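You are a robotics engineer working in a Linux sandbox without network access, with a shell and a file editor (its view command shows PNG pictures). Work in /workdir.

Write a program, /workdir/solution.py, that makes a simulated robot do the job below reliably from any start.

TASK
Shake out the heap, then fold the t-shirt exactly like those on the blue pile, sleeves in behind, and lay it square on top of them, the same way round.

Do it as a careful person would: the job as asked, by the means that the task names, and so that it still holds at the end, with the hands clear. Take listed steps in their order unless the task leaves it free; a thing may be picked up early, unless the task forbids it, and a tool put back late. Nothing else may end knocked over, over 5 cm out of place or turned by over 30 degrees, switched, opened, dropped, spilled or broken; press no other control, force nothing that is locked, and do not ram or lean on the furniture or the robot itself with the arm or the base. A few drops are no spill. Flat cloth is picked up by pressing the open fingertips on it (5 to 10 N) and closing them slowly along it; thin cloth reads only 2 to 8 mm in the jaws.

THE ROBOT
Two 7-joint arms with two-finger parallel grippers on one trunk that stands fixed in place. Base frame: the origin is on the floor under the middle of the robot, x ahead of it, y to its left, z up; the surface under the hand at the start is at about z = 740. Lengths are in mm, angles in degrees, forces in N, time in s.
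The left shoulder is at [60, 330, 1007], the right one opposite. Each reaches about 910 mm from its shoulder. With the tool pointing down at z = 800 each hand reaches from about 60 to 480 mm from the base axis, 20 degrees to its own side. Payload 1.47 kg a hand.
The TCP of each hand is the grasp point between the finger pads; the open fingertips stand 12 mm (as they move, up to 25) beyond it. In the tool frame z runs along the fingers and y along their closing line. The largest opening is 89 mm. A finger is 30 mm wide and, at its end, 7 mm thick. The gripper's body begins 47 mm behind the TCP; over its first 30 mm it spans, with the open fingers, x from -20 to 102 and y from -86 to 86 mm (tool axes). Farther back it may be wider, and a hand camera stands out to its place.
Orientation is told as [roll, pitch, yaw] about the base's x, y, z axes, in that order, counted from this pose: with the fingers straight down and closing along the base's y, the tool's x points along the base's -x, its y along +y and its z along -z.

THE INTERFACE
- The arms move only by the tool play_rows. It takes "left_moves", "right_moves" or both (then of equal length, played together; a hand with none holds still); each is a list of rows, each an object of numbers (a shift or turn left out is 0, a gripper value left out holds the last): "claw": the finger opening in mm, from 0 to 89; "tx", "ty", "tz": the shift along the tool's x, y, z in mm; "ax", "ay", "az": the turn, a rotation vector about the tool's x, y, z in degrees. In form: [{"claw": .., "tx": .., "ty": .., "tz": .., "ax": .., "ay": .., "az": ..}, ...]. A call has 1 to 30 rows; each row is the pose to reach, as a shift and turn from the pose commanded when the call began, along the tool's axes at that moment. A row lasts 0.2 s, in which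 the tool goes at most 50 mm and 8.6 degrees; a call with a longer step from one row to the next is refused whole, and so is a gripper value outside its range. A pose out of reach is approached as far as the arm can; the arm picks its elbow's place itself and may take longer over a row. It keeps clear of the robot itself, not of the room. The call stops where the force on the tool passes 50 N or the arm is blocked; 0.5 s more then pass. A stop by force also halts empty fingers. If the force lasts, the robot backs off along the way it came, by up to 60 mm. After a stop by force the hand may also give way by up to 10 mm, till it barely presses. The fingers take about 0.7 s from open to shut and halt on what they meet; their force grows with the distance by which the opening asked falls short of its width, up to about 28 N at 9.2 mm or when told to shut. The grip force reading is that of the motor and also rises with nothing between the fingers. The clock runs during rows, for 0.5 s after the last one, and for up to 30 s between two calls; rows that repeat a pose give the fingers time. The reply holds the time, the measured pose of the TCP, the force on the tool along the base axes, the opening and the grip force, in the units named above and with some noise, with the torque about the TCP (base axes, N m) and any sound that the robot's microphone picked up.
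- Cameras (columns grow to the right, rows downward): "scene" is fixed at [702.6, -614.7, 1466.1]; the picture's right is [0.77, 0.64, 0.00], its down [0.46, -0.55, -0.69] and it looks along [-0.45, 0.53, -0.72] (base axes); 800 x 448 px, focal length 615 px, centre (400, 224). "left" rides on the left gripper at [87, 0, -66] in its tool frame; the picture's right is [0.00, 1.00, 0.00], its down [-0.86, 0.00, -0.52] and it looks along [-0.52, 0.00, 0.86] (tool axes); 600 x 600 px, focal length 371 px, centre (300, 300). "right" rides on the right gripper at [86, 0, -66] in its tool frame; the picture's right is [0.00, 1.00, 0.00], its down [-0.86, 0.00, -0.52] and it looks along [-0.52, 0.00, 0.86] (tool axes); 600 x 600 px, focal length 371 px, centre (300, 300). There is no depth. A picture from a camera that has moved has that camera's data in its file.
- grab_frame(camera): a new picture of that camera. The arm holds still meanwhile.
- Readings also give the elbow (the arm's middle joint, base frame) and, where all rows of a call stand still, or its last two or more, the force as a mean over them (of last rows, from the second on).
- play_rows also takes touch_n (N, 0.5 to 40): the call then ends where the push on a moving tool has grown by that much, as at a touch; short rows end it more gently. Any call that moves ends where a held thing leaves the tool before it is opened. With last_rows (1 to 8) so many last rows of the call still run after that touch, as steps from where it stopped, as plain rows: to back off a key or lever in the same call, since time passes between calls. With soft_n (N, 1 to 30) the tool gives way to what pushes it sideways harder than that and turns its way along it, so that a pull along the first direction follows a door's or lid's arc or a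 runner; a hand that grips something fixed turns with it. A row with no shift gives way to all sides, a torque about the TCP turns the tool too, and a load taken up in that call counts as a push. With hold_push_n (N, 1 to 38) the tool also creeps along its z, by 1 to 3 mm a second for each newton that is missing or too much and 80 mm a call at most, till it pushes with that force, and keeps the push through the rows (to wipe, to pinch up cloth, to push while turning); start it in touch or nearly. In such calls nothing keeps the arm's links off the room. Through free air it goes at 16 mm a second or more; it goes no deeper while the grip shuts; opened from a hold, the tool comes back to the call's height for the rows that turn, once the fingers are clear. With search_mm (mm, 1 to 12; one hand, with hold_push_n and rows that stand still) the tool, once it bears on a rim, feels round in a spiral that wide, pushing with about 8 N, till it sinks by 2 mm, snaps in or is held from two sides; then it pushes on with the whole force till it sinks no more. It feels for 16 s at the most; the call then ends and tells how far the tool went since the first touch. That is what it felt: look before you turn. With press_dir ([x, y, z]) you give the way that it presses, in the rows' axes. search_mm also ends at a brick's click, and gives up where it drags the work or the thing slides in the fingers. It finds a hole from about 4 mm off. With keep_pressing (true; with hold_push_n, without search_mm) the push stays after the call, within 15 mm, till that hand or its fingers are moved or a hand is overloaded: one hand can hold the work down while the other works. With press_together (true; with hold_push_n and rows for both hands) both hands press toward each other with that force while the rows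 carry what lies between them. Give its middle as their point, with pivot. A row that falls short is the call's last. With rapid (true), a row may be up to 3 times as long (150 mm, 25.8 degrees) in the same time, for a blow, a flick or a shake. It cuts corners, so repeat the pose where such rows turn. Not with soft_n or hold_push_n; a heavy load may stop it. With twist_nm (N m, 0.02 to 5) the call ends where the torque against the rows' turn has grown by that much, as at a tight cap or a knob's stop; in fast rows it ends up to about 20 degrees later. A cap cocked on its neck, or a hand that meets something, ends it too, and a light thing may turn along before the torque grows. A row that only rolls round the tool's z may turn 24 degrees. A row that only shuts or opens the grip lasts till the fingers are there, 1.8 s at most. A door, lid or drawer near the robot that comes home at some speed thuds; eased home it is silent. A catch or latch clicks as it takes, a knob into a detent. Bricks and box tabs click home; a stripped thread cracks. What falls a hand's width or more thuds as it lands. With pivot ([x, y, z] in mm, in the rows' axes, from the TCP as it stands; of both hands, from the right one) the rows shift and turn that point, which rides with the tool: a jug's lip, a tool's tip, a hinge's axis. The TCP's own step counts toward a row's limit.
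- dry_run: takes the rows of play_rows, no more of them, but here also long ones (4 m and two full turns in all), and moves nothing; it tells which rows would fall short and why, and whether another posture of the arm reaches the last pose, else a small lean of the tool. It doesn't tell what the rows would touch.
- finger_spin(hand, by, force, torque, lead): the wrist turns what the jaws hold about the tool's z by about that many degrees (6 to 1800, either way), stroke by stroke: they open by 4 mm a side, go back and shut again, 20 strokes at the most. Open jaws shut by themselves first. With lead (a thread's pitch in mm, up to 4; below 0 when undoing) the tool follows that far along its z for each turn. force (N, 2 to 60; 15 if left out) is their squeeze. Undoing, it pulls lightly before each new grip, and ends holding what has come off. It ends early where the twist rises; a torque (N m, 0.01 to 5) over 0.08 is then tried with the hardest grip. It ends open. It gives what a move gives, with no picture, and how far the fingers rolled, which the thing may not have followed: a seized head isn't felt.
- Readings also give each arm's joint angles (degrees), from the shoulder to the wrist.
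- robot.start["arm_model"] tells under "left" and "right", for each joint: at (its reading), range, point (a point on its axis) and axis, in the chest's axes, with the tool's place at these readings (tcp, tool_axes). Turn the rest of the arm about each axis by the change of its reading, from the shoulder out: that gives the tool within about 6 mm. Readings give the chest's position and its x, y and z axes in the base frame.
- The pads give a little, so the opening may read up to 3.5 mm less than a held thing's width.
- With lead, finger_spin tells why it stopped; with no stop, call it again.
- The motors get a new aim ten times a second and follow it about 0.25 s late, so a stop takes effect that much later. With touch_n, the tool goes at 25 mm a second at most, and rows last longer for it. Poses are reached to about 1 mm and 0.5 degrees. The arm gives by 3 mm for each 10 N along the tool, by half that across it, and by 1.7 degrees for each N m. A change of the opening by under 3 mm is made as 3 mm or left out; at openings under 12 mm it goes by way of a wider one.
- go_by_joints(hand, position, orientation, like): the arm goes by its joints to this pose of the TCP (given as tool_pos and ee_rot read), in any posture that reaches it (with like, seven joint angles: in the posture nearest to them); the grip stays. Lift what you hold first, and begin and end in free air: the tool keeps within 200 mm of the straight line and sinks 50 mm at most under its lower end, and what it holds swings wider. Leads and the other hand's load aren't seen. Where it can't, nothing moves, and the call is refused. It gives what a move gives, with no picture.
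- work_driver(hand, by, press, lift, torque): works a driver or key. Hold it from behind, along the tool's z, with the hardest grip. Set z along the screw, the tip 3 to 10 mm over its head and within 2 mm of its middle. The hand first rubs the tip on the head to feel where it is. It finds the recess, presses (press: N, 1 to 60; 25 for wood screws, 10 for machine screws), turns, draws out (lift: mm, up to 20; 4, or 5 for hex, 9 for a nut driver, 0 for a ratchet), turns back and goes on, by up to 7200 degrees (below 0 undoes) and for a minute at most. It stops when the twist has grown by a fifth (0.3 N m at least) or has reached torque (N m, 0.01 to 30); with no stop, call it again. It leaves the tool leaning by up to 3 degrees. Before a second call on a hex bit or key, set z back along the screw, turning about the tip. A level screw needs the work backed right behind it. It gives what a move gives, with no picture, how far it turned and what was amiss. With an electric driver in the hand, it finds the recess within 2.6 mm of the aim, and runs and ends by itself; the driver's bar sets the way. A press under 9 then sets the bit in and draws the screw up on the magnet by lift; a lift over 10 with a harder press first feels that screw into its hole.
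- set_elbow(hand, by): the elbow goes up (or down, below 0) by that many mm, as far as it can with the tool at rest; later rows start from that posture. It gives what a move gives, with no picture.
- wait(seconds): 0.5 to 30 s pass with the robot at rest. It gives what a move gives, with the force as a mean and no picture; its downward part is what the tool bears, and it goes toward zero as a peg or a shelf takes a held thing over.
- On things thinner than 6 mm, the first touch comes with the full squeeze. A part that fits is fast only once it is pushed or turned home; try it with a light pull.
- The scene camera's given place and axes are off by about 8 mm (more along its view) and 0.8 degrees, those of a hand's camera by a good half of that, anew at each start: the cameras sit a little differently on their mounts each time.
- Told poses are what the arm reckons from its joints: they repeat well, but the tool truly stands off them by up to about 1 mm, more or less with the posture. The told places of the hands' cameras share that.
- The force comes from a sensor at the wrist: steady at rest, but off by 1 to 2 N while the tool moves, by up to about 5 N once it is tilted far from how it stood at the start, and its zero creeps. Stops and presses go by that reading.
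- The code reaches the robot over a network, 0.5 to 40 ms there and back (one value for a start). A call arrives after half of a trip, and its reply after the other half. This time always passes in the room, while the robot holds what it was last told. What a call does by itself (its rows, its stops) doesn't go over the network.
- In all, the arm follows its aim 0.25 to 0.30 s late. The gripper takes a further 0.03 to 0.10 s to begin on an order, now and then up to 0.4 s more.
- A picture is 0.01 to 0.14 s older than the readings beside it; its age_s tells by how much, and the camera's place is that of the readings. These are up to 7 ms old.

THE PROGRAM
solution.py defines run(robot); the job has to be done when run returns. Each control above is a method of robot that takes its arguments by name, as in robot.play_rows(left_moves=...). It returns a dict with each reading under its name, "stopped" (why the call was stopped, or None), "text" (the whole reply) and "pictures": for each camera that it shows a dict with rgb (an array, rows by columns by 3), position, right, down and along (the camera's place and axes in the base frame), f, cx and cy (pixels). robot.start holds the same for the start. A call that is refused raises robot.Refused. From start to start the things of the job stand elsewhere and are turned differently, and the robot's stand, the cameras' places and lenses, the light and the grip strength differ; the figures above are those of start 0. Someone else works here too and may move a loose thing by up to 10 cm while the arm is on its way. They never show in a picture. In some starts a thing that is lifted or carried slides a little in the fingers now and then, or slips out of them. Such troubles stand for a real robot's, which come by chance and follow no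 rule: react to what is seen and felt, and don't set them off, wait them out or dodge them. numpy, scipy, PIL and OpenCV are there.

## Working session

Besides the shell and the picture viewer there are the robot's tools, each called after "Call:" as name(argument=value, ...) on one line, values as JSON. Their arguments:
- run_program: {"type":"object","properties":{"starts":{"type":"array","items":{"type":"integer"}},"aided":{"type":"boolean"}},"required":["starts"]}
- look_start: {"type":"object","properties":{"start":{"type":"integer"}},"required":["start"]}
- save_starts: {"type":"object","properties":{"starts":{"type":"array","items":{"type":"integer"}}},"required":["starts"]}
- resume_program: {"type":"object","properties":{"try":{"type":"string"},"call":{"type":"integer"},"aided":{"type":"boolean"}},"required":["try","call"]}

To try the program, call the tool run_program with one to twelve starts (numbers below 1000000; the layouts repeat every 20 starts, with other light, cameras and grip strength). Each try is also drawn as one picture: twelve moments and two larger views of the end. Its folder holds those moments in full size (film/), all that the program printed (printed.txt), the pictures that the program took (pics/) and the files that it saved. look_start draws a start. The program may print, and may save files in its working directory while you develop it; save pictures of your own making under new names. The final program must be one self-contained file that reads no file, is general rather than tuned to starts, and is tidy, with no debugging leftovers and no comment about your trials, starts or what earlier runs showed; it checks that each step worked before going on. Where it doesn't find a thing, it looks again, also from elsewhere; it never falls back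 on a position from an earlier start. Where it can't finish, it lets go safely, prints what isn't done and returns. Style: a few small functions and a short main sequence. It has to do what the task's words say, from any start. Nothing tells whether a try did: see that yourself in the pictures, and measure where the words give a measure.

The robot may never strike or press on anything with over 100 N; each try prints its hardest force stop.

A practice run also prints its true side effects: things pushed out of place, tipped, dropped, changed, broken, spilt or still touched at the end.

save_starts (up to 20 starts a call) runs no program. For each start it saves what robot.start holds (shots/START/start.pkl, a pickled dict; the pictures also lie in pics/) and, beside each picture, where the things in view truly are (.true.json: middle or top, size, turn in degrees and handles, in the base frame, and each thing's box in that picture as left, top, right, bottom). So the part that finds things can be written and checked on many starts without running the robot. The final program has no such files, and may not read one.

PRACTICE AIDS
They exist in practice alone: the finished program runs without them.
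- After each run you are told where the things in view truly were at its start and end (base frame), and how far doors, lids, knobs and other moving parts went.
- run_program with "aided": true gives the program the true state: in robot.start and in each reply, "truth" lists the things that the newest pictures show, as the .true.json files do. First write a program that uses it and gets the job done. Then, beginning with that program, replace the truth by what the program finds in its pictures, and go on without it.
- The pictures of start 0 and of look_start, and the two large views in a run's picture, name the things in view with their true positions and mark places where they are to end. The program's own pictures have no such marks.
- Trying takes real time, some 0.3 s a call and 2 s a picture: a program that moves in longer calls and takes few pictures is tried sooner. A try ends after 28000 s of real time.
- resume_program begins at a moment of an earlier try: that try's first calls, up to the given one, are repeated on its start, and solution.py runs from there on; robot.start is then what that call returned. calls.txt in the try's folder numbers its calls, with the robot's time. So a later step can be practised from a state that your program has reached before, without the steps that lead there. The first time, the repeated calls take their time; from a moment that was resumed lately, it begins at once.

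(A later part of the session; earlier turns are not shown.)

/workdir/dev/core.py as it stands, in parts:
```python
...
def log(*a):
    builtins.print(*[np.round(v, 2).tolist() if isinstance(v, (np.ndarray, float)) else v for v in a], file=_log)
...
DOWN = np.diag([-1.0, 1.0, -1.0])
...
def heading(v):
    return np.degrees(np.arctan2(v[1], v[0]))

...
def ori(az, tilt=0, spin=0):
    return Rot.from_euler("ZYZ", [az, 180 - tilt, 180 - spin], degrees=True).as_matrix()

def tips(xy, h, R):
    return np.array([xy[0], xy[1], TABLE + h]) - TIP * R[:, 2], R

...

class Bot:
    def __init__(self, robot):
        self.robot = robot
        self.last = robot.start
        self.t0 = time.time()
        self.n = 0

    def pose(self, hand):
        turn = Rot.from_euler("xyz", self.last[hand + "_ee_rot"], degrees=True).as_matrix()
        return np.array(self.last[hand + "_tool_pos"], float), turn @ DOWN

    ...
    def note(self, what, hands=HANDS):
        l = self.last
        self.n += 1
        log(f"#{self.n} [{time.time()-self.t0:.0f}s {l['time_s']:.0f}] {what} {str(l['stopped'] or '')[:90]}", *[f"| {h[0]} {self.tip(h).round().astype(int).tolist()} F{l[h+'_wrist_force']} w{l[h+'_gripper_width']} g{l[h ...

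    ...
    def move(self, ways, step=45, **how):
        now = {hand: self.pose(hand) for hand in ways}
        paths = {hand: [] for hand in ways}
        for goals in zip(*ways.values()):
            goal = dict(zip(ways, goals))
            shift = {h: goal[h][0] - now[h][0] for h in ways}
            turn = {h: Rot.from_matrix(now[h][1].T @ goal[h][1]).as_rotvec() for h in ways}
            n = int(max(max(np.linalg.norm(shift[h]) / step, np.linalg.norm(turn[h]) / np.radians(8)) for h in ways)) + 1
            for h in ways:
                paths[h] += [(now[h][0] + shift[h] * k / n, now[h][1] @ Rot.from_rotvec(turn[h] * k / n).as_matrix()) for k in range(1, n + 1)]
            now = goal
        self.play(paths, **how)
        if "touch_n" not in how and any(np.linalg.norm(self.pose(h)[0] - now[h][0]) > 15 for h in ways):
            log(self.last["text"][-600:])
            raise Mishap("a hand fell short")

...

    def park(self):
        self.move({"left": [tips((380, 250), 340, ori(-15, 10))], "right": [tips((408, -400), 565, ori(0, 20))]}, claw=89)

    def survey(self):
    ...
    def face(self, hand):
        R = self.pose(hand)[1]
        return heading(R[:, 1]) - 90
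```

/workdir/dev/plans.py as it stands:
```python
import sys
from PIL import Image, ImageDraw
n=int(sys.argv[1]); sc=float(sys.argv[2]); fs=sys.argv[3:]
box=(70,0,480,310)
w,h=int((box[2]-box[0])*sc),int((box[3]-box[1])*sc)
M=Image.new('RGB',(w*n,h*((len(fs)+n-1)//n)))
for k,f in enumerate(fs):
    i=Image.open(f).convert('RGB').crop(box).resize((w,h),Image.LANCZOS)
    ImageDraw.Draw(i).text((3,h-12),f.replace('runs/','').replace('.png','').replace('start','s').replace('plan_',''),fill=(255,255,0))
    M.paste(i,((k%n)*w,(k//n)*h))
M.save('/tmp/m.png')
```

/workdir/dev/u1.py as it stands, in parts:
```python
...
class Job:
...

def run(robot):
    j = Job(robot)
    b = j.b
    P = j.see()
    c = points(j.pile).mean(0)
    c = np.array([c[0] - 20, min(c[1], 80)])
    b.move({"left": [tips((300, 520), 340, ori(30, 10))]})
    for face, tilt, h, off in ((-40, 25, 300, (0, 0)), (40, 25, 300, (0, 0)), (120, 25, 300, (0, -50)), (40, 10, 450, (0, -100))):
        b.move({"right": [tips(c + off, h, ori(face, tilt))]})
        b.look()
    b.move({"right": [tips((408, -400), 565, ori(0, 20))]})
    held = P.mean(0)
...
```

Call:
run_program(starts=[0,1,2,3,4,5,6,7,13,16,18,19], aided=true)

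```text
start 0: the program crashed; ended at 73 s after 32 calls; force stops 0; side effects: class shirt is still touched; picture: runs/017_start0/film.png
truly, at the start (base frame, mm): blue painting t-shirt middle [512.0, -259.0, 772.0], its own corners (two of the hem, then the upper outer ends) [[591.0, -254.0, 741.0], [519.0, -263.0, 741.0], [463.0, -161.0, 741.0], [567.0, -336.0, 741.0]], the middle of its top edge [428.0, -237.0, 745.0], 21% lying open; folded painting t-shirt middle [370.0, 54.0, 771.0], turned -113.0 degrees; folded painting t-shirt middle [379.0, 58.0, 750.0], turned -116.0 degrees; washing basket middle [769.0, 73.0, 782.0], turned 86.0 degrees
truly, at the end (base frame, mm): blue painting t-shirt middle [488.0, -459.0, 870.0], its own corners (two of the hem, then the upper outer ends) [[487.0, -433.0, 958.0], [457.0, -444.0, 953.0], [457.0, -435.0, 956.0], [565.0, -433.0, 776.0]], the middle of its top edge [458.0, -392.0, 863.0], 13% lying open; folded painting t-shirt middle [370.0, 54.0, 771.0], turned -113.0 degrees; folded painting t-shirt middle [379.0, 58.0, 750.0], turned -116.0 degrees
Traceback (most recent call last):
  File "solution.py", line 271, in run
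    held = j.string_out(*tip_of(P, np.linalg.norm(P - held, axis=1)), 60 if k == 0 else 40)
  File "solution.py", line 225, in string_out
    b.move({"right": [aim("right", xy, 250, b.face("right")), aim("right", np.array([450, y - 300]), 560, -30)]})
    ~~~~~~^^^^^^^^^^^^^^^^^^^^^^^^^^^^^^^^^^^^^^^^^^^^^^^^^^^^^^^^^^^^^^^^^^^^^^^^^^^^^^^^^^^^^^^^^^^^^^^^^^^^^^^
  File "solution.py", line 136, in move
    self.play(paths, **how)
    ~~~~~~~~~^^^^^^^^^^^^^^
  File "solution.py", line 118, in play
    self.last = self.robot.play_rows(**moves, **how)
                ~~~~~~~~~~~~~~~~~~~~^^^^^^^^^^^^^^^^
Refused: row 1 steps farther than a row can; nothing moved

start 1: the program crashed; ended at 3 s after 1 calls; force stops 0; side effects: none; picture: runs/017_start1/film.png
truly, at the start (base frame, mm): blue painting t-shirt middle [512.0, -209.0, 772.0], its own corners (two of the hem, then the upper outer ends) [[591.0, -205.0, 741.0], [519.0, -214.0, 741.0], [463.0, -111.0, 741.0], [567.0, -286.0, 741.0]], the middle of its top edge [428.0, -187.0, 745.0], 21% lying open; folded painting t-shirt middle [422.0, 51.0, 771.0], turned -109.0 degrees; folded painting t-shirt middle [432.0, 54.0, 750.0], turned -112.0 degrees; washing basket middle [785.0, 124.0, 782.0], turned 92.0 degrees
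truly, at the end (base frame, mm): blue painting t-shirt middle [512.0, -209.0, 772.0], its own corners (two of the hem, then the upper outer ends) [[591.0, -205.0, 741.0], [519.0, -214.0, 741.0], [463.0, -111.0, 741.0], [567.0, -286.0, 741.0]], the middle of its top edge [428.0, -187.0, 745.0], 21% lying open; folded painting t-shirt middle [422.0, 51.0, 771.0], turned -109.0 degrees; folded painting t-shirt middle [432.0, 54.0, 750.0], turned -112.0 degrees
Traceback (most recent call last):
  File "solution.py", line 258, in run
    P = j.see()
  File "solution.py", line 208, in see
    m = cloth_mask(self.b.survey())
                   ~~~~~~~~~~~~~^^
  File "solution.py", line 158, in survey
    self.park()
    ~~~~~~~~~^^
  File "solution.py", line 155, in park
    self.move({"left": [tips((380, 250), 340, ori(-15, 10))], "right": [tips((408, -400), 565, ori(0, 20))]}, claw=89)
    ~~~~~~~~~^^^^^^^^^^^^^^^^^^^^^^^^^^^^^^^^^^^^^^^^^^^^^^^^^^^^^^^^^^^^^^^^^^^^^^^^^^^^^^^^^^^^^^^^^^^^^^^^^^^^^^^^^
  File "solution.py", line 139, in move
    raise Mishap("a hand fell short")
<run_path>.Mishap: a hand fell short

start 2: the program crashed; ended at 3 s after 1 calls; force stops 0; side effects: none; picture: runs/017_start2/film.png
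truly, at the start (base frame, mm): blue painting t-shirt middle [515.0, -263.0, 775.0], its own corners (two of the hem, then the upper outer ends) [[508.0, -307.0, 741.0], [488.0, -257.0, 742.0], [505.0, -147.0, 741.0], [573.0, -303.0, 741.0]], the middle of its top edge [516.0, -233.0, 796.0], 18% lying open; folded painting t-shirt middle [400.0, 73.0, 771.0], turned -82.0 degrees; folded painting t-shirt middle [411.0, 83.0, 750.0], turned -85.0 degrees
truly, at the end (base frame, mm): blue painting t-shirt middle [515.0, -263.0, 775.0], its own corners (two of the hem, then the upper outer ends) [[508.0, -307.0, 741.0], [488.0, -257.0, 742.0], [505.0, -147.0, 741.0], [573.0, -303.0, 741.0]], the middle of its top edge [516.0, -233.0, 796.0], 18% lying open; folded painting t-shirt middle [400.0, 73.0, 771.0], turned -82.0 degrees; folded painting t-shirt middle [411.0, 83.0, 750.0], turned -85.0 degrees
Traceback (most recent call last):
  File "solution.py", line 258, in run
    P = j.see()
  File "solution.py", line 208, in see
    m = cloth_mask(self.b.survey())
                   ~~~~~~~~~~~~~^^
  File "solution.py", line 158, in survey
    self.park()
    ~~~~~~~~~^^
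  File "solution.py", line 155, in park
    self.move({"left": [tips((380, 250), 340, ori(-15, 10))], "right": [tips((408, -400), 565, ori(0, 20))]}, claw=89)
    ~~~~~~~~~^^^^^^^^^^^^^^^^^^^^^^^^^^^^^^^^^^^^^^^^^^^^^^^^^^^^^^^^^^^^^^^^^^^^^^^^^^^^^^^^^^^^^^^^^^^^^^^^^^^^^^^^^
  File "solution.py", line 139, in move
    raise Mishap("a hand fell short")
<run_path>.Mishap: a hand fell short

start 3: the program crashed; ended at 3 s after 1 calls; force stops 0; side effects: none; picture: runs/017_start3/film.png
truly, at the start (base frame, mm): blue painting t-shirt middle [518.0, -291.0, 772.0], its own corners (two of the hem, then the upper outer ends) [[439.0, -295.0, 741.0], [511.0, -286.0, 741.0], [568.0, -389.0, 741.0], [463.0, -214.0, 741.0]], the middle of its top edge [602.0, -313.0, 745.0], 20% lying open; folded painting t-shirt middle [371.0, -23.0, 771.0], turned -75.0 degrees; folded painting t-shirt middle [381.0, -10.0, 750.0], turned -78.0 degrees
truly, at the end (base frame, mm): blue painting t-shirt middle [518.0, -291.0, 772.0], its own corners (two of the hem, then the upper outer ends) [[439.0, -295.0, 741.0], [511.0, -286.0, 741.0], [568.0, -389.0, 741.0], [463.0, -214.0, 741.0]], the middle of its top edge [602.0, -313.0, 745.0], 20% lying open; folded painting t-shirt middle [371.0, -23.0, 771.0], turned -75.0 degrees; folded painting t-shirt middle [381.0, -10.0, 750.0], turned -78.0 degrees
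Traceback (most recent call last):
  File "solution.py", line 258, in run
    P = j.see()
  File "solution.py", line 208, in see
    m = cloth_mask(self.b.survey())
                   ~~~~~~~~~~~~~^^
  File "solution.py", line 158, in survey
    self.park()
    ~~~~~~~~~^^
  File "solution.py", line 155, in park
    self.move({"left": [tips((380, 250), 340, ori(-15, 10))], "right": [tips((408, -400), 565, ori(0, 20))]}, claw=89)
    ~~~~~~~~~^^^^^^^^^^^^^^^^^^^^^^^^^^^^^^^^^^^^^^^^^^^^^^^^^^^^^^^^^^^^^^^^^^^^^^^^^^^^^^^^^^^^^^^^^^^^^^^^^^^^^^^^^
  File "solution.py", line 139, in move
    raise Mishap("a hand fell short")
<run_path>.Mishap: a hand fell short

start 4: the program crashed; ended at 39 s after 20 calls; force stops 0; side effects: class shirt is still touched; picture: runs/017_start4/film.png
truly, at the start (base frame, mm): blue painting t-shirt middle [515.0, -137.0, 775.0], its own corners (two of the hem, then the upper outer ends) [[522.0, -93.0, 741.0], [542.0, -143.0, 742.0], [525.0, -252.0, 741.0], [457.0, -97.0, 741.0]], the middle of its top edge [514.0, -167.0, 796.0], 18% lying open; folded painting t-shirt middle [431.0, 165.0, 771.0], turned -104.0 degrees; folded painting t-shirt middle [441.0, 164.0, 750.0], turned -107.0 degrees
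truly, at the end (base frame, mm): blue painting t-shirt middle [502.0, -194.0, 809.0], its own corners (two of the hem, then the upper outer ends) [[521.0, -94.0, 741.0], [540.0, -196.0, 742.0], [531.0, -229.0, 970.0], [440.0, -114.0, 741.0]], the middle of its top edge [467.0, -282.0, 811.0], 25% lying open; folded painting t-shirt middle [431.0, 165.0, 771.0], turned -104.0 degrees; folded painting t-shirt middle [441.0, 164.0, 750.0], turned -107.0 degrees
Traceback (most recent call last):
  File "solution.py", line 271, in run
    held = j.string_out(*tip_of(P, np.linalg.norm(P - held, axis=1)), 60 if k == 0 else 40)
  File "solution.py", line 225, in string_out
    b.move({"right": [aim("right", xy, 250, b.face("right")), aim("right", np.array([450, y - 300]), 560, -30)]})
    ~~~~~~^^^^^^^^^^^^^^^^^^^^^^^^^^^^^^^^^^^^^^^^^^^^^^^^^^^^^^^^^^^^^^^^^^^^^^^^^^^^^^^^^^^^^^^^^^^^^^^^^^^^^^^
  File "solution.py", line 136, in move
    self.play(paths, **how)
    ~~~~~~~~~^^^^^^^^^^^^^^
  File "solution.py", line 118, in play
    self.last = self.robot.play_rows(**moves, **how)
                ~~~~~~~~~~~~~~~~~~~~^^^^^^^^^^^^^^^^
Refused: row 1 steps farther than a row can; nothing moved

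start 5: the program crashed; ended at 40 s after 20 calls; force stops 0; side effects: class shirt is still touched; picture: runs/017_start5/film.png
truly, at the start (base frame, mm): blue painting t-shirt middle [515.0, -187.0, 775.0], its own corners (two of the hem, then the upper outer ends) [[522.0, -143.0, 741.0], [542.0, -193.0, 742.0], [525.0, -302.0, 741.0], [457.0, -147.0, 741.0]], the middle of its top edge [514.0, -217.0, 796.0], 18% lying open; folded painting t-shirt middle [437.0, 121.0, 771.0], turned -76.0 degrees; folded painting t-shirt middle [447.0, 133.0, 750.0], turned -79.0 degrees
truly, at the end (base frame, mm): blue painting t-shirt middle [503.0, -233.0, 806.0], its own corners (two of the hem, then the upper outer ends) [[522.0, -143.0, 741.0], [542.0, -245.0, 746.0], [537.0, -274.0, 935.0], [442.0, -161.0, 741.0]], the middle of its top edge [470.0, -290.0, 865.0], 23% lying open; folded painting t-shirt middle [437.0, 121.0, 771.0], turned -76.0 degrees; folded painting t-shirt middle [447.0, 133.0, 750.0], turned -79.0 degrees
Traceback (most recent call last):
  File "solution.py", line 271, in run
    held = j.string_out(*tip_of(P, np.linalg.norm(P - held, axis=1)), 60 if k == 0 else 40)
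  File "solution.py", line 225, in string_out
    b.move({"right": [aim("right", xy, 250, b.face("right")), aim("right", np.array([450, y - 300]), 560, -30)]})
    ~~~~~~^^^^^^^^^^^^^^^^^^^^^^^^^^^^^^^^^^^^^^^^^^^^^^^^^^^^^^^^^^^^^^^^^^^^^^^^^^^^^^^^^^^^^^^^^^^^^^^^^^^^^^^
  File "solution.py", line 136, in move
    self.play(paths, **how)
    ~~~~~~~~~^^^^^^^^^^^^^^
  File "solution.py", line 118, in play
    self.last = self.robot.play_rows(**moves, **how)
                ~~~~~~~~~~~~~~~~~~~~^^^^^^^^^^^^^^^^
Refused: row 1 steps farther than a row can; nothing moved

start 6: the program crashed; ended at 46 s after 21 calls; force stops 0; side effects: class shirt is still touched; picture: runs/017_start6/film.png
truly, at the start (base frame, mm): blue painting t-shirt middle [515.0, -263.0, 775.0], its own corners (two of the hem, then the upper outer ends) [[508.0, -307.0, 741.0], [488.0, -257.0, 742.0], [505.0, -147.0, 741.0], [573.0, -303.0, 741.0]], the middle of its top edge [516.0, -233.0, 796.0], 18% lying open; folded painting t-shirt middle [351.0, 76.0, 771.0], turned -83.0 degrees; folded painting t-shirt middle [362.0, 85.0, 750.0], turned -86.0 degrees
truly, at the end (base frame, mm): blue painting t-shirt middle [620.0, -295.0, 853.0], its own corners (two of the hem, then the upper outer ends) [[640.0, -354.0, 746.0], [560.0, -281.0, 743.0], [677.0, -210.0, 741.0], [616.0, -327.0, 958.0]], the middle of its top edge [675.0, -323.0, 887.0], 15% lying open; folded painting t-shirt middle [351.0, 76.0, 771.0], turned -83.0 degrees; folded painting t-shirt middle [362.0, 85.0, 750.0], turned -86.0 degrees
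Traceback (most recent call last):
  File "solution.py", line 271, in run
    held = j.string_out(*tip_of(P, np.linalg.norm(P - held, axis=1)), 60 if k == 0 else 40)
  File "solution.py", line 225, in string_out
    b.move({"right": [aim("right", xy, 250, b.face("right")), aim("right", np.array([450, y - 300]), 560, -30)]})
    ~~~~~~^^^^^^^^^^^^^^^^^^^^^^^^^^^^^^^^^^^^^^^^^^^^^^^^^^^^^^^^^^^^^^^^^^^^^^^^^^^^^^^^^^^^^^^^^^^^^^^^^^^^^^^
  File "solution.py", line 136, in move
    self.play(paths, **how)
    ~~~~~~~~~^^^^^^^^^^^^^^
  File "solution.py", line 118, in play
    self.last = self.robot.play_rows(**moves, **how)
                ~~~~~~~~~~~~~~~~~~~~^^^^^^^^^^^^^^^^
Refused: row 1 steps farther than a row can; nothing moved

start 7: the program crashed; ended at 3 s after 1 calls; force stops 0; side effects: none; picture: runs/017_start7/film.png
truly, at the start (base frame, mm): blue painting t-shirt middle [518.0, -241.0, 772.0], its own corners (two of the hem, then the upper outer ends) [[439.0, -245.0, 741.0], [511.0, -236.0, 741.0], [567.0, -339.0, 741.0], [463.0, -164.0, 741.0]], the middle of its top edge [602.0, -263.0, 745.0], 20% lying open; folded painting t-shirt middle [379.0, 36.0, 771.0], turned -61.0 degrees; folded painting t-shirt middle [385.0, 41.0, 750.0], turned -64.0 degrees
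truly, at the end (base frame, mm): blue painting t-shirt middle [518.0, -241.0, 772.0], its own corners (two of the hem, then the upper outer ends) [[439.0, -245.0, 741.0], [511.0, -236.0, 741.0], [567.0, -339.0, 741.0], [463.0, -164.0, 741.0]], the middle of its top edge [602.0, -263.0, 745.0], 20% lying open; folded painting t-shirt middle [379.0, 36.0, 771.0], turned -61.0 degrees; folded painting t-shirt middle [385.0, 41.0, 750.0], turned -64.0 degrees
Traceback (most recent call last):
  File "solution.py", line 258, in run
    P = j.see()
  File "solution.py", line 208, in see
    m = cloth_mask(self.b.survey())
                   ~~~~~~~~~~~~~^^
  File "solution.py", line 158, in survey
    self.park()
    ~~~~~~~~~^^
  File "solution.py", line 155, in park
    self.move({"left": [tips((380, 250), 340, ori(-15, 10))], "right": [tips((408, -400), 565, ori(0, 20))]}, claw=89)
    ~~~~~~~~~^^^^^^^^^^^^^^^^^^^^^^^^^^^^^^^^^^^^^^^^^^^^^^^^^^^^^^^^^^^^^^^^^^^^^^^^^^^^^^^^^^^^^^^^^^^^^^^^^^^^^^^^^
  File "solution.py", line 139, in move
    raise Mishap("a hand fell short")
<run_path>.Mishap: a hand fell short

start 13: the program crashed; ended at 42 s after 20 calls; force stops 0; side effects: class shirt is still touched; picture: runs/017_start13/film.png
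truly, at the start (base frame, mm): blue painting t-shirt middle [615.0, -213.0, 775.0], its own corners (two of the hem, then the upper outer ends) [[608.0, -256.0, 741.0], [588.0, -207.0, 742.0], [606.0, -97.0, 741.0], [673.0, -252.0, 741.0]], the middle of its top edge [616.0, -183.0, 796.0], 18% lying open; folded painting t-shirt middle [468.0, 146.0, 771.0], turned -84.0 degrees
truly, at the end (base frame, mm): blue painting t-shirt middle [718.0, -254.0, 836.0], its own corners (two of the hem, then the upper outer ends) [[678.0, -288.0, 742.0], [638.0, -211.0, 742.0], [818.0, -244.0, 742.0], [719.0, -268.0, 948.0]], the middle of its top edge [744.0, -313.0, 839.0], 16% lying open; folded painting t-shirt middle [468.0, 146.0, 771.0], turned -84.0 degrees
Traceback (most recent call last):
  File "solution.py", line 271, in run
    held = j.string_out(*tip_of(P, np.linalg.norm(P - held, axis=1)), 60 if k == 0 else 40)
  File "solution.py", line 225, in string_out
    b.move({"right": [aim("right", xy, 250, b.face("right")), aim("right", np.array([450, y - 300]), 560, -30)]})
    ~~~~~~^^^^^^^^^^^^^^^^^^^^^^^^^^^^^^^^^^^^^^^^^^^^^^^^^^^^^^^^^^^^^^^^^^^^^^^^^^^^^^^^^^^^^^^^^^^^^^^^^^^^^^^
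  File "solution.py", line 136, in move
    self.play(paths, **how)
    ~~~~~~~~~^^^^^^^^^^^^^^
  File "solution.py", line 118, in play
    self.last = self.robot.play_rows(**moves, **how)
                ~~~~~~~~~~~~~~~~~~~~^^^^^^^^^^^^^^^^
Refused: row 1 steps farther than a row can; nothing moved

start 16: the program crashed; ended at 3 s after 1 calls; force stops 0; side effects: none; picture: runs/017_start16/film.png
truly, at the start (base frame, mm): blue painting t-shirt middle [515.0, -237.0, 775.0], its own corners (two of the hem, then the upper outer ends) [[522.0, -193.0, 741.0], [542.0, -243.0, 742.0], [525.0, -352.0, 741.0], [457.0, -197.0, 741.0]], the middle of its top edge [514.0, -267.0, 796.0], 18% lying open; folded painting t-shirt middle [392.0, 6.0, 771.0], turned -104.0 degrees; folded painting t-shirt middle [402.0, 6.0, 750.0], turned -107.0 degrees
truly, at the end (base frame, mm): blue painting t-shirt middle [515.0, -237.0, 775.0], its own corners (two of the hem, then the upper outer ends) [[522.0, -193.0, 741.0], [542.0, -243.0, 742.0], [525.0, -352.0, 741.0], [457.0, -197.0, 741.0]], the middle of its top edge [514.0, -267.0, 796.0], 18% lying open; folded painting t-shirt middle [392.0, 6.0, 771.0], turned -104.0 degrees; folded painting t-shirt middle [402.0, 6.0, 750.0], turned -107.0 degrees
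Traceback (most recent call last):
  File "solution.py", line 258, in run
    P = j.see()
  File "solution.py", line 208, in see
    m = cloth_mask(self.b.survey())
                   ~~~~~~~~~~~~~^^
  File "solution.py", line 158, in survey
    self.park()
    ~~~~~~~~~^^
  File "solution.py", line 155, in park
    self.move({"left": [tips((380, 250), 340, ori(-15, 10))], "right": [tips((408, -400), 565, ori(0, 20))]}, claw=89)
    ~~~~~~~~~^^^^^^^^^^^^^^^^^^^^^^^^^^^^^^^^^^^^^^^^^^^^^^^^^^^^^^^^^^^^^^^^^^^^^^^^^^^^^^^^^^^^^^^^^^^^^^^^^^^^^^^^^
  File "solution.py", line 139, in move
    raise Mishap("a hand fell short")
<run_path>.Mishap: a hand fell short

start 18: the program crashed; ended at 40 s after 21 calls; force stops 0; side effects: class shirt is still touched; picture: runs/017_start18/film.png
truly, at the start (base frame, mm): blue painting t-shirt middle [565.0, -163.0, 775.0], its own corners (two of the hem, then the upper outer ends) [[558.0, -207.0, 741.0], [538.0, -157.0, 742.0], [556.0, -47.0, 741.0], [623.0, -202.0, 741.0]], the middle of its top edge [566.0, -133.0, 796.0], 18% lying open; folded painting t-shirt middle [430.0, 110.0, 771.0], turned -78.0 degrees; folded painting t-shirt middle [441.0, 122.0, 750.0], turned -80.0 degrees; blue ringed brush middle [620.0, -762.0, 761.0], turned -90.0 degrees
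truly, at the end (base frame, mm): blue painting t-shirt middle [660.0, -179.0, 844.0], its own corners (two of the hem, then the upper outer ends) [[678.0, -220.0, 742.0], [612.0, -178.0, 744.0], [676.0, -74.0, 741.0], [677.0, -223.0, 938.0]], the middle of its top edge [720.0, -182.0, 875.0], 15% lying open; folded painting t-shirt middle [430.0, 110.0, 771.0], turned -78.0 degrees; folded painting t-shirt middle [441.0, 122.0, 750.0], turned -80.0 degrees
Traceback (most recent call last):
  File "solution.py", line 271, in run
    held = j.string_out(*tip_of(P, np.linalg.norm(P - held, axis=1)), 60 if k == 0 else 40)
  File "solution.py", line 225, in string_out
    b.move({"right": [aim("right", xy, 250, b.face("right")), aim("right", np.array([450, y - 300]), 560, -30)]})
    ~~~~~~^^^^^^^^^^^^^^^^^^^^^^^^^^^^^^^^^^^^^^^^^^^^^^^^^^^^^^^^^^^^^^^^^^^^^^^^^^^^^^^^^^^^^^^^^^^^^^^^^^^^^^^
  File "solution.py", line 136, in move
    self.play(paths, **how)
    ~~~~~~~~~^^^^^^^^^^^^^^
  File "solution.py", line 118, in play
    self.last = self.robot.play_rows(**moves, **how)
                ~~~~~~~~~~~~~~~~~~~~^^^^^^^^^^^^^^^^
Refused: row 1 steps farther than a row can; nothing moved

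start 19: the program crashed; ended at 3 s after 1 calls; force stops 0; side effects: none; picture: runs/017_start19/film.png
truly, at the start (base frame, mm): blue painting t-shirt middle [518.0, -241.0, 772.0], its own corners (two of the hem, then the upper outer ends) [[439.0, -245.0, 741.0], [511.0, -236.0, 741.0], [568.0, -339.0, 741.0], [463.0, -164.0, 741.0]], the middle of its top edge [602.0, -263.0, 745.0], 20% lying open; folded painting t-shirt middle [436.0, 58.0, 771.0], turned -105.0 degrees; folded painting t-shirt middle [446.0, 58.0, 750.0], turned -107.0 degrees; washing basket middle [808.0, 91.0, 782.0], turned 85.0 degrees
truly, at the end (base frame, mm): blue painting t-shirt middle [518.0, -241.0, 772.0], its own corners (two of the hem, then the upper outer ends) [[439.0, -245.0, 741.0], [511.0, -236.0, 741.0], [568.0, -339.0, 741.0], [463.0, -164.0, 741.0]], the middle of its top edge [602.0, -263.0, 745.0], 20% lying open; folded painting t-shirt middle [436.0, 58.0, 771.0], turned -105.0 degrees; folded painting t-shirt middle [446.0, 58.0, 750.0], turned -107.0 degrees
Traceback (most recent call last):
  File "solution.py", line 258, in run
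    P = j.see()
  File "solution.py", line 208, in see
    m = cloth_mask(self.b.survey())
                   ~~~~~~~~~~~~~^^
  File "solution.py", line 158, in survey
    self.park()
    ~~~~~~~~~^^
  File "solution.py", line 155, in park
    self.move({"left": [tips((380, 250), 340, ori(-15, 10))], "right": [tips((408, -400), 565, ori(0, 20))]}, claw=89)
    ~~~~~~~~~^^^^^^^^^^^^^^^^^^^^^^^^^^^^^^^^^^^^^^^^^^^^^^^^^^^^^^^^^^^^^^^^^^^^^^^^^^^^^^^^^^^^^^^^^^^^^^^^^^^^^^^^^
  File "solution.py", line 139, in move
    raise Mishap("a hand fell short")
<run_path>.Mishap: a hand fell short
```

```bash
cd /workdir; cut -c1-400 runs/017_start1/log.txt; cut -c1-200 runs/017_start4/log.txt; python3 - <<'E'
import pickle
for s in range(20):
    S=pickle.load(open(f'shots/{s}/start.pkl','rb'))
    print(s,S['left_tool_pos'],S['left_joint angles'],S['right_tool_pos'],S['right_joint angles'])
E
```

```text
#1 [2s 3]  claw89  | l [425, 85, 291] F[0.1, 0.0, 0.1] w88.7 g0 j-77 | r [404, -404, 432] F[0.2, 0.0, 0.1] w88.7 g0 j175
wrist_force: [0.2, 0.0, 0.1]
right_wrist_torque: [-0.01, 0.03, 0.01]
right_gripper_width: 88.7
right_grasp_force: 0.0
right_joint angles: [-149.5, -72.2, 28.5, 92.6, 68.5, 154.7, 175.4]
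right_elbow: [300.9, -217.1, 1140.0]
right hand out of reach, approached as far as the arm can: row 10 (row 10: the arm would meet the robot's body; short by 4.0 mm and 3.0 degrees)
left joints allow a turn about the tool's z of: [100.0, -260.0]
right joints allow a turn about the tool's z of: [0.0, -360.0]
chest position: [0.1, 0.0, 1007.1]
chest axes: [[1.0, 0.0001, 0.0], [-0.0001, 1.0, 0.0], [0.0, 0.0, 1.0]]
#1 [3s 5]  claw89  | l [380, 250, 340] F[-0.3, -0.2, 0.2] w88.8 g0 j-6 | r [407, -400, 565] F[0.0, -0.1, 0.3] w88.8 g0 j-4
#2 look right ([[522.0, -93.0, 741.0], [542.0, -143.0, 742.0], [525.0, -252.0, 741.0], [457.0, -97.0, 741.0]], [514.0, -167.0, 796.0], 0.18, 857.0)
pile_y 33.0 [[520.0, -138.0], [426.0, 109.0]]
#3 [6s 7]   | l [299, 520, 340] F[-0.1, -0.3, 0.0] w88.8 g0 j2
#4 [7s 10]   | r [402, 80, 301] F[-0.1, -0.1, 0.5] w88.8 g0 j113
#5 look right ([[522.0, -93.0, 741.0], [542.0, -143.0, 742.0], [525.0, -252.0, 741.0], [457.0, -97.0, 741.0]], [514.0, -167.0, 796.0], 0.18, 857.0)
#6 [10s 13]   | r [404, 80, 299] F[-0.2, 0.2, 0.1] w88.8 g0 j8
#7 look right ([[522.0, -93.0, 741.0], [542.0, -143.0, 742.0], [525.0, -252.0, 741.0], [457.0, -97.0, 741.0]], [514.0, -167.0, 796.0], 0.18, 857.0)
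#8 [12s 16]   | r [404, 30, 301] F[0.0, -0.1, -0.1] w88.8 g0 j-93
#9 look right ([[522.0, -93.0, 741.0], [542.0, -143.0, 742.0], [525.0, -252.0, 741.0], [457.0, -97.0, 741.0]], [514.0, -167.0, 796.0], 0.18, 857.0)
#10 [14s 19]   | r [404, -20, 450] F[-0.1, 0.2, 0.1] w88.8 g0 j-0
#11 look right ([[522.0, -93.0, 741.0], [542.0, -143.0, 742.0], [525.0, -252.0, 741.0], [457.0, -97.0, 741.0]], [514.0, -167.0, 796.0], 0.18, 857.0)
#12 [17s 21]   | r [410, -399, 567] F[0.1, 0.3, 0.5] w88.8 g0 j-10
#13 [18s 24]  claw89  | l [379, 251, 340] F[0.2, 0.2, 0.0] w88.8 g0 j-6 | r [408, -400, 565] F[-0.3, -0.1, 0.2] w88.8 g0 j-9
#14 look right ([[522.0, -93.0, 741.0], [542.0, -143.0, 742.0], [525.0, -252.0, 741.0], [457.0, -97.0, 741.0]], [514.0, -167.0, 796.0], 0.18, 857.0)
#15 [20s 27]  claw50  | r [523, -244, 100] F[-0.5, -0.2, 0.6] w50.1 g0 j-61
#16 [21s 28]   | r [523, -242, 61] F[-0.4, 0.0, 0.5] w50.1 g0 j-62
#17 [29s 31] touch_n stopped in row 2 (right hand): the force on the tool changed by as much as was asked; the  | r [523, -243, 1] F[-0.8, 0.3, 2.3] w50.1 g0 j-62
#18 [37s 33] hold_push_n press_dir claw0  | r [524, -243, 2] F[0.1, 0.1, 5.7] w4.0 g28 j-63
#19 [72s 39]   | r [523, -243, 228] F[-0.2, 0.1, 0.3] w3.6 g28 j-175
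0 [462.4, -13.7, 1036.1] [33.7, 10.1, 7.5, 93.3, -1.3, 76.8, -138.4] [412.0, -489.7, 1025.4] [-79.2, -26.9, 45.5, 124.5, 19.4, 76.0, 138.0]
1 [461.3, -38.4, 1017.1] [36.2, 13.3, 7.3, 92.2, -1.7, 74.6, -136.3] [401.1, -412.8, 1101.8] [-62.0, -31.5, 34.8, 117.5, 17.4, 89.3, 148.4]
2 [389.2, -41.2, 1082.5] [43.2, 3.6, 5.5, 93.7, -0.3, 82.7, -131.3] [362.9, -505.8, 1114.6] [-62.8, -26.9, 24.1, 115.7, 10.7, 89.2, 138.8]
3 [391.3, -11.2, 1110.1] [39.6, 0.2, 6.3, 93.2, 0.0, 86.7, -134.2] [335.0, -518.4, 1077.0] [-55.3, -29.6, 15.7, 125.3, 7.7, 83.5, 137.5]
4 [380.9, 90.2, 1072.5] [44.8, -15.3, -6.9, 115.4, -1.9, 79.9, -141.5] [441.4, -324.3, 1029.9] [65.1, -33.8, -50.8, 124.3, -26.0, 79.8, -155.5]
5 [462.6, 0.5, 1087.3] [26.7, 8.9, 14.1, 86.7, -2.2, 84.6, -139.2] [413.7, -465.7, 1034.0] [-73.7, -28.3, 42.9, 124.7, 19.3, 77.4, 141.2]
6 [385.4, -67.7, 1079.0] [48.4, 7.2, 2.5, 89.9, -0.3, 83.0, -129.1] [366.1, -530.2, 1064.5] [-55.7, -23.3, 18.2, 122.4, 7.2, 80.0, 139.6]
7 [461.8, -26.7, 1052.3] [31.5, 11.9, 11.5, 88.5, -2.4, 79.9, -136.8] [366.8, -389.7, 1103.3] [-62.6, -41.1, 33.1, 122.4, 21.2, 93.5, 145.0]
8 [457.2, -75.5, 1033.4] [41.5, 18.1, 5.1, 82.9, -1.6, 79.0, -133.2] [402.4, -498.6, 1064.5] [-68.1, -23.5, 34.0, 119.5, 13.2, 80.7, 141.5]
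9 [459.4, -55.7, 982.2] [38.9, 16.1, 5.9, 94.1, -1.8, 69.9, -134.8] [427.5, -428.8, 1096.6] [-70.5, -27.8, 42.2, 113.9, 18.1, 87.5, 147.4]
10 [386.2, -64.7, 1081.9] [45.1, 6.8, 5.8, 89.9, -0.7, 83.3, -129.0] [402.4, -407.2, 1040.2] [-62.2, -33.8, 38.3, 128.1, 20.5, 80.2, 147.5]
11 [462.6, 17.2, 1032.7] [26.0, 6.1, 12.5, 99.1, -1.4, 74.9, -141.1] [410.2, -363.5, 1053.6] [-57.1, -34.3, 39.1, 125.7, 20.9, 82.7, 154.0]
12 [462.8, -14.3, 1067.3] [31.5, 10.4, 10.2, 87.9, -1.9, 81.9, -138.1] [410.1, -407.9, 1096.5] [-70.5, -34.1, 41.3, 117.1, 21.7, 89.9, 145.4]
13 [388.3, 49.8, 1055.2] [32.7, -9.4, 7.1, 112.5, 1.2, 76.8, -140.5] [414.2, -407.6, 1022.7] [-68.8, -34.3, 44.8, 128.7, 23.9, 78.1, 145.2]
14 [462.5, -18.6, 1030.5] [34.2, 10.6, 7.5, 93.5, -1.4, 75.9, -138.1] [419.5, -484.5, 1054.2] [-66.4, -21.8, 36.0, 119.6, 12.9, 78.8, 145.1]
15 [462.0, 26.1, 1055.0] [25.2, 5.0, 12.5, 96.7, -1.1, 78.4, -142.1] [420.5, -509.9, 1100.7] [-73.8, -19.4, 38.7, 109.6, 12.0, 85.9, 142.3]
16 [462.6, -16.0, 1067.1] [31.6, 10.6, 10.3, 87.7, -1.9, 81.9, -138.0] [388.8, -509.7, 1090.8] [-65.7, -23.6, 29.2, 116.3, 11.3, 84.6, 140.3]
17 [462.8, 8.9, 1034.8] [28.9, 7.2, 10.4, 97.2, -1.4, 75.8, -140.5] [393.9, -420.6, 1082.4] [-61.3, -32.7, 33.7, 121.9, 17.5, 86.4, 147.0]
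18 [462.2, 25.6, 1030.9] [25.0, 5.1, 12.7, 100.5, -1.2, 74.5, -142.1] [462.4, -443.5, 1018.5] [-76.1, -20.4, 52.7, 120.1, 17.0, 73.4, 149.6]
19 [492.2, -6.4, 1048.6] [21.8, 14.5, 19.0, 86.1, -4.8, 80.1, -138.9] [392.5, -506.5, 1057.2] [-64.5, -23.6, 29.8, 121.7, 11.7, 79.4, 141.0]
```

```bash
cd /workdir; python3 - <<'E'
s=open('dev/core.py').read()
s=s.replace("heading(R[:, 1]) - 90","heading(R[:, 1]) + 90").replace("step=45","step=44").replace("np.radians(8))","np.radians(7.3))")
s=s.replace('''    def park(self):
        self.move({"left": [tips((380, 250), 340, ori(-15, 10))], "right": [tips((408, -400), 565, ori(0, 20))]}, claw=89)
''','''    def unwind(self):
        for hand, (p, R) in PARK.items():
            turn = Rot.from_matrix(R @ DOWN).as_euler("xyz", degrees=True)
            self.last = self.robot.go_by_joints(hand=hand, position=p.tolist(), orientation=turn.tolist(), like=[0, 0, 0, 80, 0, 80, 0])
            self.note("joints " + str(self.last[hand + "_joint angles"]), [hand])

    def park(self):
        self.move({hand: [pose] for hand, pose in PARK.items()}, claw=89)
''')
s=s.replace('''

class Bot:''','''
PARK = {"left": tips((380, 250), 340, ori(-15, 10)), "right": tips((408, -400), 565, ori(0, 20))}

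def run(robot):
    import traceback
    try:
        main(robot)
    except Exception:
        log(traceback.format_exc())
        print("EXC")

class Bot:''')
open('dev/core.py','w').write(s)
s=open('dev/u1.py').read()
s=s.replace("def run(robot):\n    j = Job(robot)\n    b = j.b\n","def main(robot):\n    j = Job(robot)\n    b = j.b\n    b.unwind()\n")
open('dev/u1.py','w').write(s)
E
cat dev/core.py dev/u1.py > solution.py
```

```text
(no output)
```

Call:
run_program(starts=[1,4], aided=true)

```text
start 1: the program ran to its end; ended at 155 s after 76 calls; force stops 0; side effects: none; picture: runs/018_start1/film.png
truly, at the start (base frame, mm): blue painting t-shirt middle [512.0, -209.0, 772.0], its own corners (two of the hem, then the upper outer ends) [[591.0, -205.0, 741.0], [519.0, -214.0, 741.0], [463.0, -111.0, 741.0], [567.0, -286.0, 741.0]], the middle of its top edge [428.0, -187.0, 745.0], 21% lying open; folded painting t-shirt middle [422.0, 51.0, 771.0], turned -109.0 degrees; folded painting t-shirt middle [432.0, 54.0, 750.0], turned -112.0 degrees; washing basket middle [785.0, 124.0, 782.0], turned 92.0 degrees
truly, at the end (base frame, mm): blue painting t-shirt middle [367.0, -362.0, 746.0], its own corners (two of the hem, then the upper outer ends) [[278.0, -619.0, 757.0], [440.0, -391.0, 768.0], [287.0, -116.0, 748.0], [510.0, -485.0, 748.0]], the middle of its top edge [492.0, -242.0, 742.0], 64% lying open; folded painting t-shirt middle [422.0, 51.0, 771.0], turned -109.0 degrees; folded painting t-shirt middle [432.0, 54.0, 750.0], turned -112.0 degrees

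start 4: the program ran to its end; ended at 156 s after 75 calls; force stops 0; side effects: none; picture: runs/018_start4/film.png
truly, at the start (base frame, mm): blue painting t-shirt middle [515.0, -137.0, 775.0], its own corners (two of the hem, then the upper outer ends) [[522.0, -93.0, 741.0], [542.0, -143.0, 742.0], [525.0, -252.0, 741.0], [457.0, -97.0, 741.0]], the middle of its top edge [514.0, -167.0, 796.0], 18% lying open; folded painting t-shirt middle [431.0, 165.0, 771.0], turned -104.0 degrees; folded painting t-shirt middle [441.0, 164.0, 750.0], turned -107.0 degrees
truly, at the end (base frame, mm): blue painting t-shirt middle [416.0, -360.0, 746.0], its own corners (two of the hem, then the upper outer ends) [[579.0, -157.0, 742.0], [619.0, -425.0, 742.0], [412.0, -413.0, 755.0], [313.0, -186.0, 745.0]], the middle of its top edge [300.0, -450.0, 751.0], 73% lying open; folded painting t-shirt middle [431.0, 165.0, 771.0], turned -104.0 degrees; folded painting t-shirt middle [441.0, 164.0, 750.0], turned -107.0 degrees
```

```bash
cd /workdir; cut -c1-170 runs/018_start1/log.txt | grep -v claw89; grep -E "SPAN|MISHAP|Error|Mishap" runs/018*/log.txt; python3 dev/plans.py 5 0.75 $(ls runs/018_start1/plan* | tail -5) $(ls runs/018_start4/plan* | tail -5)
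```

```text
#1 [2s 3] joints [-37.7, -48.0, 31.2, 128.5, 27.5, 85.7, -28.5]  | l [380, 250, 339] F[-0.1, 0.1, 0.1] w88.7 g0 j-28
#2 [4s 7] joints [-20.6, -22.9, 2.7, 82.8, 7.3, 100.8, -15.4]  | r [408, -400, 566] F[-0.3, -0.4, 0.6] w88.7 g0 j-15
#4 look right ([[591.0, -205.0, 741.0], [519.0, -214.0, 741.0], [463.0, -111.0, 741.0], [567.0, -286.0, 741.0]], [428.0, -187.0, 745.0], 0.21, 851.0)
pile_y -71.0 [[506.0, -198.0], [429.0, 50.0]]
#5 [6s 10]   | l [300, 521, 341] F[0.2, 0.4, 0.4] w88.7 g0 j-21
#6 [8s 14]   | r [406, 51, 300] F[0.0, -0.2, 0.5] w88.7 g0 j74
#7 look right ([[591.0, -205.0, 741.0], [519.0, -214.0, 741.0], [463.0, -111.0, 741.0], [567.0, -286.0, 741.0]], [428.0, -187.0, 745.0], 0.21, 851.0)
#8 [11s 17]   | r [405, 53, 299] F[0.1, -0.2, 0.0] w88.7 g0 j-5
#9 look right ([[591.0, -205.0, 741.0], [519.0, -214.0, 741.0], [463.0, -111.0, 741.0], [567.0, -286.0, 741.0]], [428.0, -187.0, 745.0], 0.21, 851.0)
#10 [13s 20]   | r [405, 2, 300] F[-0.2, -0.3, 0.0] w88.7 g0 j-96
#11 look right ([[591.0, -205.0, 741.0], [519.0, -214.0, 741.0], [463.0, -111.0, 741.0], [567.0, -286.0, 741.0]], [428.0, -187.0, 745.0], 0.21, 851.0)
#12 [15s 23]   | r [405, -47, 450] F[0.2, -0.4, 0.1] w88.7 g0 j-7
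#13 look right ([[591.0, -205.0, 741.0], [519.0, -214.0, 741.0], [463.0, -111.0, 741.0], [567.0, -286.0, 741.0]], [428.0, -187.0, 745.0], 0.21, 851.0)
#14 [17s 25]   | r [410, -400, 567] F[0.4, 0.0, 0.1] w88.7 g0 j-15
#16 look right ([[591.0, -205.0, 741.0], [519.0, -214.0, 741.0], [463.0, -111.0, 741.0], [567.0, -286.0, 741.0]], [428.0, -187.0, 745.0], 0.21, 851.0)
#17 [21s 30]  claw50  | r [564, -284, 99] F[0.2, -0.2, 0.5] w50.0 g0 j73
#18 [22s 31]   | r [565, -285, 61] F[0.2, -0.5, 0.2] w50.0 g0 j75
#19 [31s 35] touch_n stopped in row 2 (right hand): the force on the tool changed by as much as was asked; the  | r [565, -284, 3] F[-0.1, -0.6, 2.0] w50.0 g0 j78
#20 [40s 36] hold_push_n press_dir claw0  | r [567, -284, 4] F[1.0, 0.0, 6.5] w6.8 g18 j78
#21 [45s 37]  claw0  | r [567, -284, 4] F[1.3, -0.2, 6.6] w6.8 g18 j78
#22 [63s 41]   | r [448, -441, 556] F[0.4, -0.3, -0.7] w6.8 g17 j14
#23 [77s 44] rapid  | r [448, -440, 557] F[-0.3, -0.3, -0.5] w6.8 g16 j14
#24 [107s 49]   | r [448, -142, 29] F[0.1, -0.2, 0.2] w6.8 g17 j66
#25 [116s 51]  claw40  | r [448, -141, 29] F[0.1, -0.1, 0.3] w39.6 g0 j66
#26 [120s 52]   | r [448, -141, 120] F[0.1, -0.3, 0.1] w39.6 g0 j55
#28 look right ([[443.0, -370.0, 781.0], [430.0, -377.0, 741.0], [450.0, -455.0, 746.0], [453.0, -138.0, 766.0]], [386.0, -313.0, 769.0], 0.3, 792.0)
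#29 [126s 59]  claw50  | r [435, -431, 79] F[0.4, -0.7, 0.2] w49.7 g0 j83
#30 [127s 59]   | r [435, -431, 41] F[0.1, -0.2, 0.0] w49.7 g0 j86
#31 [136s 62] touch_n stopped in row 2 (right hand): the force on the tool changed by as much as was asked; the  | r [435, -431, 1] F[-0.2, -0.4, 1.7] w49.7 g0 j91
#32 [148s 64] hold_push_n press_dir claw0  | r [437, -433, 2] F[-0.4, 0.6, 8.8] w5.2 g26 j90
#33 [166s 68]   | r [453, -440, 557] F[0.3, -0.4, -0.9] w4.9 g26 j14
#34 [177s 71] rapid  | r [452, -440, 557] F[0.2, -0.5, -0.2] w4.9 g26 j14
#35 [195s 76]   | r [450, -143, 28] F[0.2, -0.7, 0.4] w4.9 g26 j67
#36 [200s 77]  claw40  | r [450, -143, 28] F[0.0, -0.4, 0.3] w40.0 g0 j67
#37 [204s 78]   | r [450, -143, 119] F[0.3, -0.4, 0.2] w40.0 g0 j55
#39 look right ([[427.0, -383.0, 741.0], [439.0, -373.0, 741.0], [463.0, -107.0, 749.0], [400.0, -494.0, 748.0]], [423.0, -310.0, 742.0], 0.3, 794.0)
#40 [208s 84]  claw50  | r [394, -483, 80] F[0.5, -0.8, 0.3] w49.7 g0 j69
#41 [210s 88]  claw50  | l [434, -99, 81] F[0.1, 0.4, -0.1] w50.0 g0 j-69
#42 [212s 88]   | l [434, -98, 40] F[0.1, 0.1, 0.1] w50.0 g0 j-71 | r [395, -484, 40] F[0.1, -0.6, 0.0] w49.7 g0 j71
#43 [218s 91] touch_n stopped in row 2 (left hand): the force on the tool changed by as much as was asked; the c | l [435, -98, 0] F[-0.3, 0.0, 1.7] w50.0 g0 j-73
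#44 [225s 93] hold_push_n press_dir claw0  | l [437, -99, 1] F[1.2, 0.3, 6.4] w5.2 g18 j-72
#45 [236s 96] touch_n stopped in row 2 (right hand): the force on the tool changed by as much as was asked; the  | r [396, -484, 0] F[-0.2, -0.2, 2.1] w49.7 g0 j74
#46 [243s 97] hold_push_n press_dir claw0  | r [397, -485, 2] F[0.2, 0.3, 6.5] w4.0 g26 j73
#47 [246s 98]  claw0  | l [437, -99, 2] F[0.2, 0.2, 1.5] w5.2 g18 j-72 | r [397, -485, 2] F[0.3, 0.2, 6.6] w4.0 g26 j73
#48 [252s 99]   | l [431, -127, 130] F[0.4, -0.1, -0.2] w5.2 g17 j-65 | r [397, -455, 127] F[0.4, -0.4, 0.2] w4.0 g26 j72
#49 [262s 101]   | l [481, -175, 440] F[0.2, 0.2, -0.1] w4.9 g18 j-54 | r [479, -548, 440] F[0.5, -0.1, -0.4] w4.0 g26 j64
#50 [270s 103] rapid  | l [482, -175, 440] F[-0.2, 0.1, -0.5] w4.9 g18 j-54 | r [479, -548, 440] F[0.3, -0.4, -0.1] w4.0 g26 j63
#51 [280s 106] touch_n stopped in row 2 (left hand): the force on the tool changed by as much as was asked; the c | l [481, -132, 439] F[0.0, -2.0, 0.0] w4.9 g18 j-56 | r
SPAN 459.22
#52 [283s 106]   | l [481, -141, 441] F[0.3, -0.7, 0.4] w4.9 g18 j-55 | r [480, -581, 440] F[0.2, 0.3, 0.0] w4.0 g26 j60
#53 [292s 108] rapid  | l [481, -141, 440] F[-0.1, -0.6, -0.1] w4.9 g18 j-55 | r [480, -581, 441] F[0.3, 0.3, 0.2] w4.0 g26 j60
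#54 [312s 112]   | l [299, -129, 25] F[0.1, -1.6, 0.3] w4.9 g17 j-55 | r [299, -592, 25] F[-0.2, 1.9, 0.1] w4.0 g26 j43
#55 [317s 113]  claw40  | l [299, -130, 26] F[0.3, -0.1, -0.1] w40.0 g0 j-55 | r [300, -592, 24] F[0.3, -0.4, 0.5] w40.0 g0 j43
#56 [318s 114]   | l [298, -130, 116] F[0.0, 0.1, 0.0] w39.6 g0 j-49 | r [299, -592, 115] F[0.3, -0.3, 0.4] w40.0 g0 j43
#58 look right ([[558.0, -473.0, 743.0], [511.0, -189.0, 742.0], [300.0, -135.0, 748.0], [286.0, -597.0, 747.0]], [337.0, -365.0, 742.0], 0.66, 771.0)
#59 [324s 120]  claw50  | r [534, -453, 80] F[0.3, -0.6, 0.7] w50.0 g0 j37
#60 [326s 123]  claw50  | l [280, -140, 79] F[0.3, -0.2, -0.2] w50.0 g0 j-14
#61 [326s 124]   | l [278, -138, 41] F[0.2, -0.1, -0.2] w50.0 g0 j-16 | r [536, -455, 40] F[0.4, -0.5, 0.1] w50.0 g0 j39
#62 [333s 126] touch_n stopped in row 2 (left hand): the force on the tool changed by as much as was asked; the c | l [278, -139, 1] F[0.3, 0.2, 1.6] w50.0 g0 j-19
#63 [344s 128] hold_push_n press_dir claw0  | l [278, -141, 2] F[-0.6, -0.9, 6.9] w4.9 g26 j-19
#64 [357s 131] touch_n stopped in row 2 (right hand): the force on the tool changed by as much as was asked; the  | r [536, -455, 0] F[0.4, -0.8, 2.0] w50.0 g0 j39
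#65 [370s 133] hold_push_n press_dir claw0  | r [536, -456, 2] F[-1.2, -0.8, 7.5] w4.0 g26 j39
#66 [379s 135]   | l [297, -162, 128] F[0.1, -0.2, -0.2] w4.9 g25 j-12 | r [514, -430, 126] F[0.4, -0.5, -0.1] w4.0 g26 j39
#67 [399s 138]   | l [480, -176, 441] F[-0.1, 0.0, -0.4] w4.9 g25 j-54 | r [479, -546, 440] F[0.4, -0.4, -0.2] w4.0 g26 j63
#68 [410s 140] rapid  | l [481, -176, 441] F[0.2, 0.1, -0.3] w4.9 g26 j-54 | r [479, -546, 440] F[0.4, -0.5, -0.1] w4.0 g25 j63
#69 [425s 143] touch_n stopped in row 3 (left hand): the force on the tool changed by as much as was asked; the c | l [481, -119, 440] F[0.3, -2.3, -0.2] w4.9 g26 j-57 | 
SPAN 483.84
#70 [430s 144]   | l [480, -129, 440] F[0.1, -0.7, 0.0] w4.9 g26 j-57 | r [479, -593, 439] F[0.4, 0.4, -0.1] w4.0 g26 j57
#71 [440s 146] rapid  | l [480, -130, 441] F[0.2, -1.1, -0.3] w4.9 g26 j-57 | r [480, -593, 439] F[0.4, 0.5, -0.2] w4.0 g26 j57
#72 [460s 149]   | l [299, -116, 26] F[0.3, -2.5, 0.0] w4.3 g26 j-58 | r [300, -602, 25] F[0.3, 2.0, 0.2] w4.0 g26 j41
#73 [465s 151]  claw40  | l [299, -117, 26] F[0.1, 0.0, -0.1] w39.6 g0 j-58 | r [300, -602, 25] F[0.3, -0.4, 0.3] w40.0 g0 j42
#74 [470s 152]   | l [299, -117, 116] F[-0.1, -0.1, 0.0] w39.6 g0 j-51 | r [299, -603, 116] F[0.5, -0.6, 0.2] w40.0 g0 j46
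#76 look right ([[278.0, -619.0, 757.0], [440.0, -391.0, 768.0], [287.0, -116.0, 748.0], [510.0, -485.0, 748.0]], [492.0, -242.0, 742.0], 0.64, 768.0)
runs/018_start1/log.txt:SPAN 459.22
runs/018_start1/log.txt:SPAN 483.84
runs/018_start4/log.txt:SPAN 447.25
runs/018_start4/log.txt:SPAN 330.52
```

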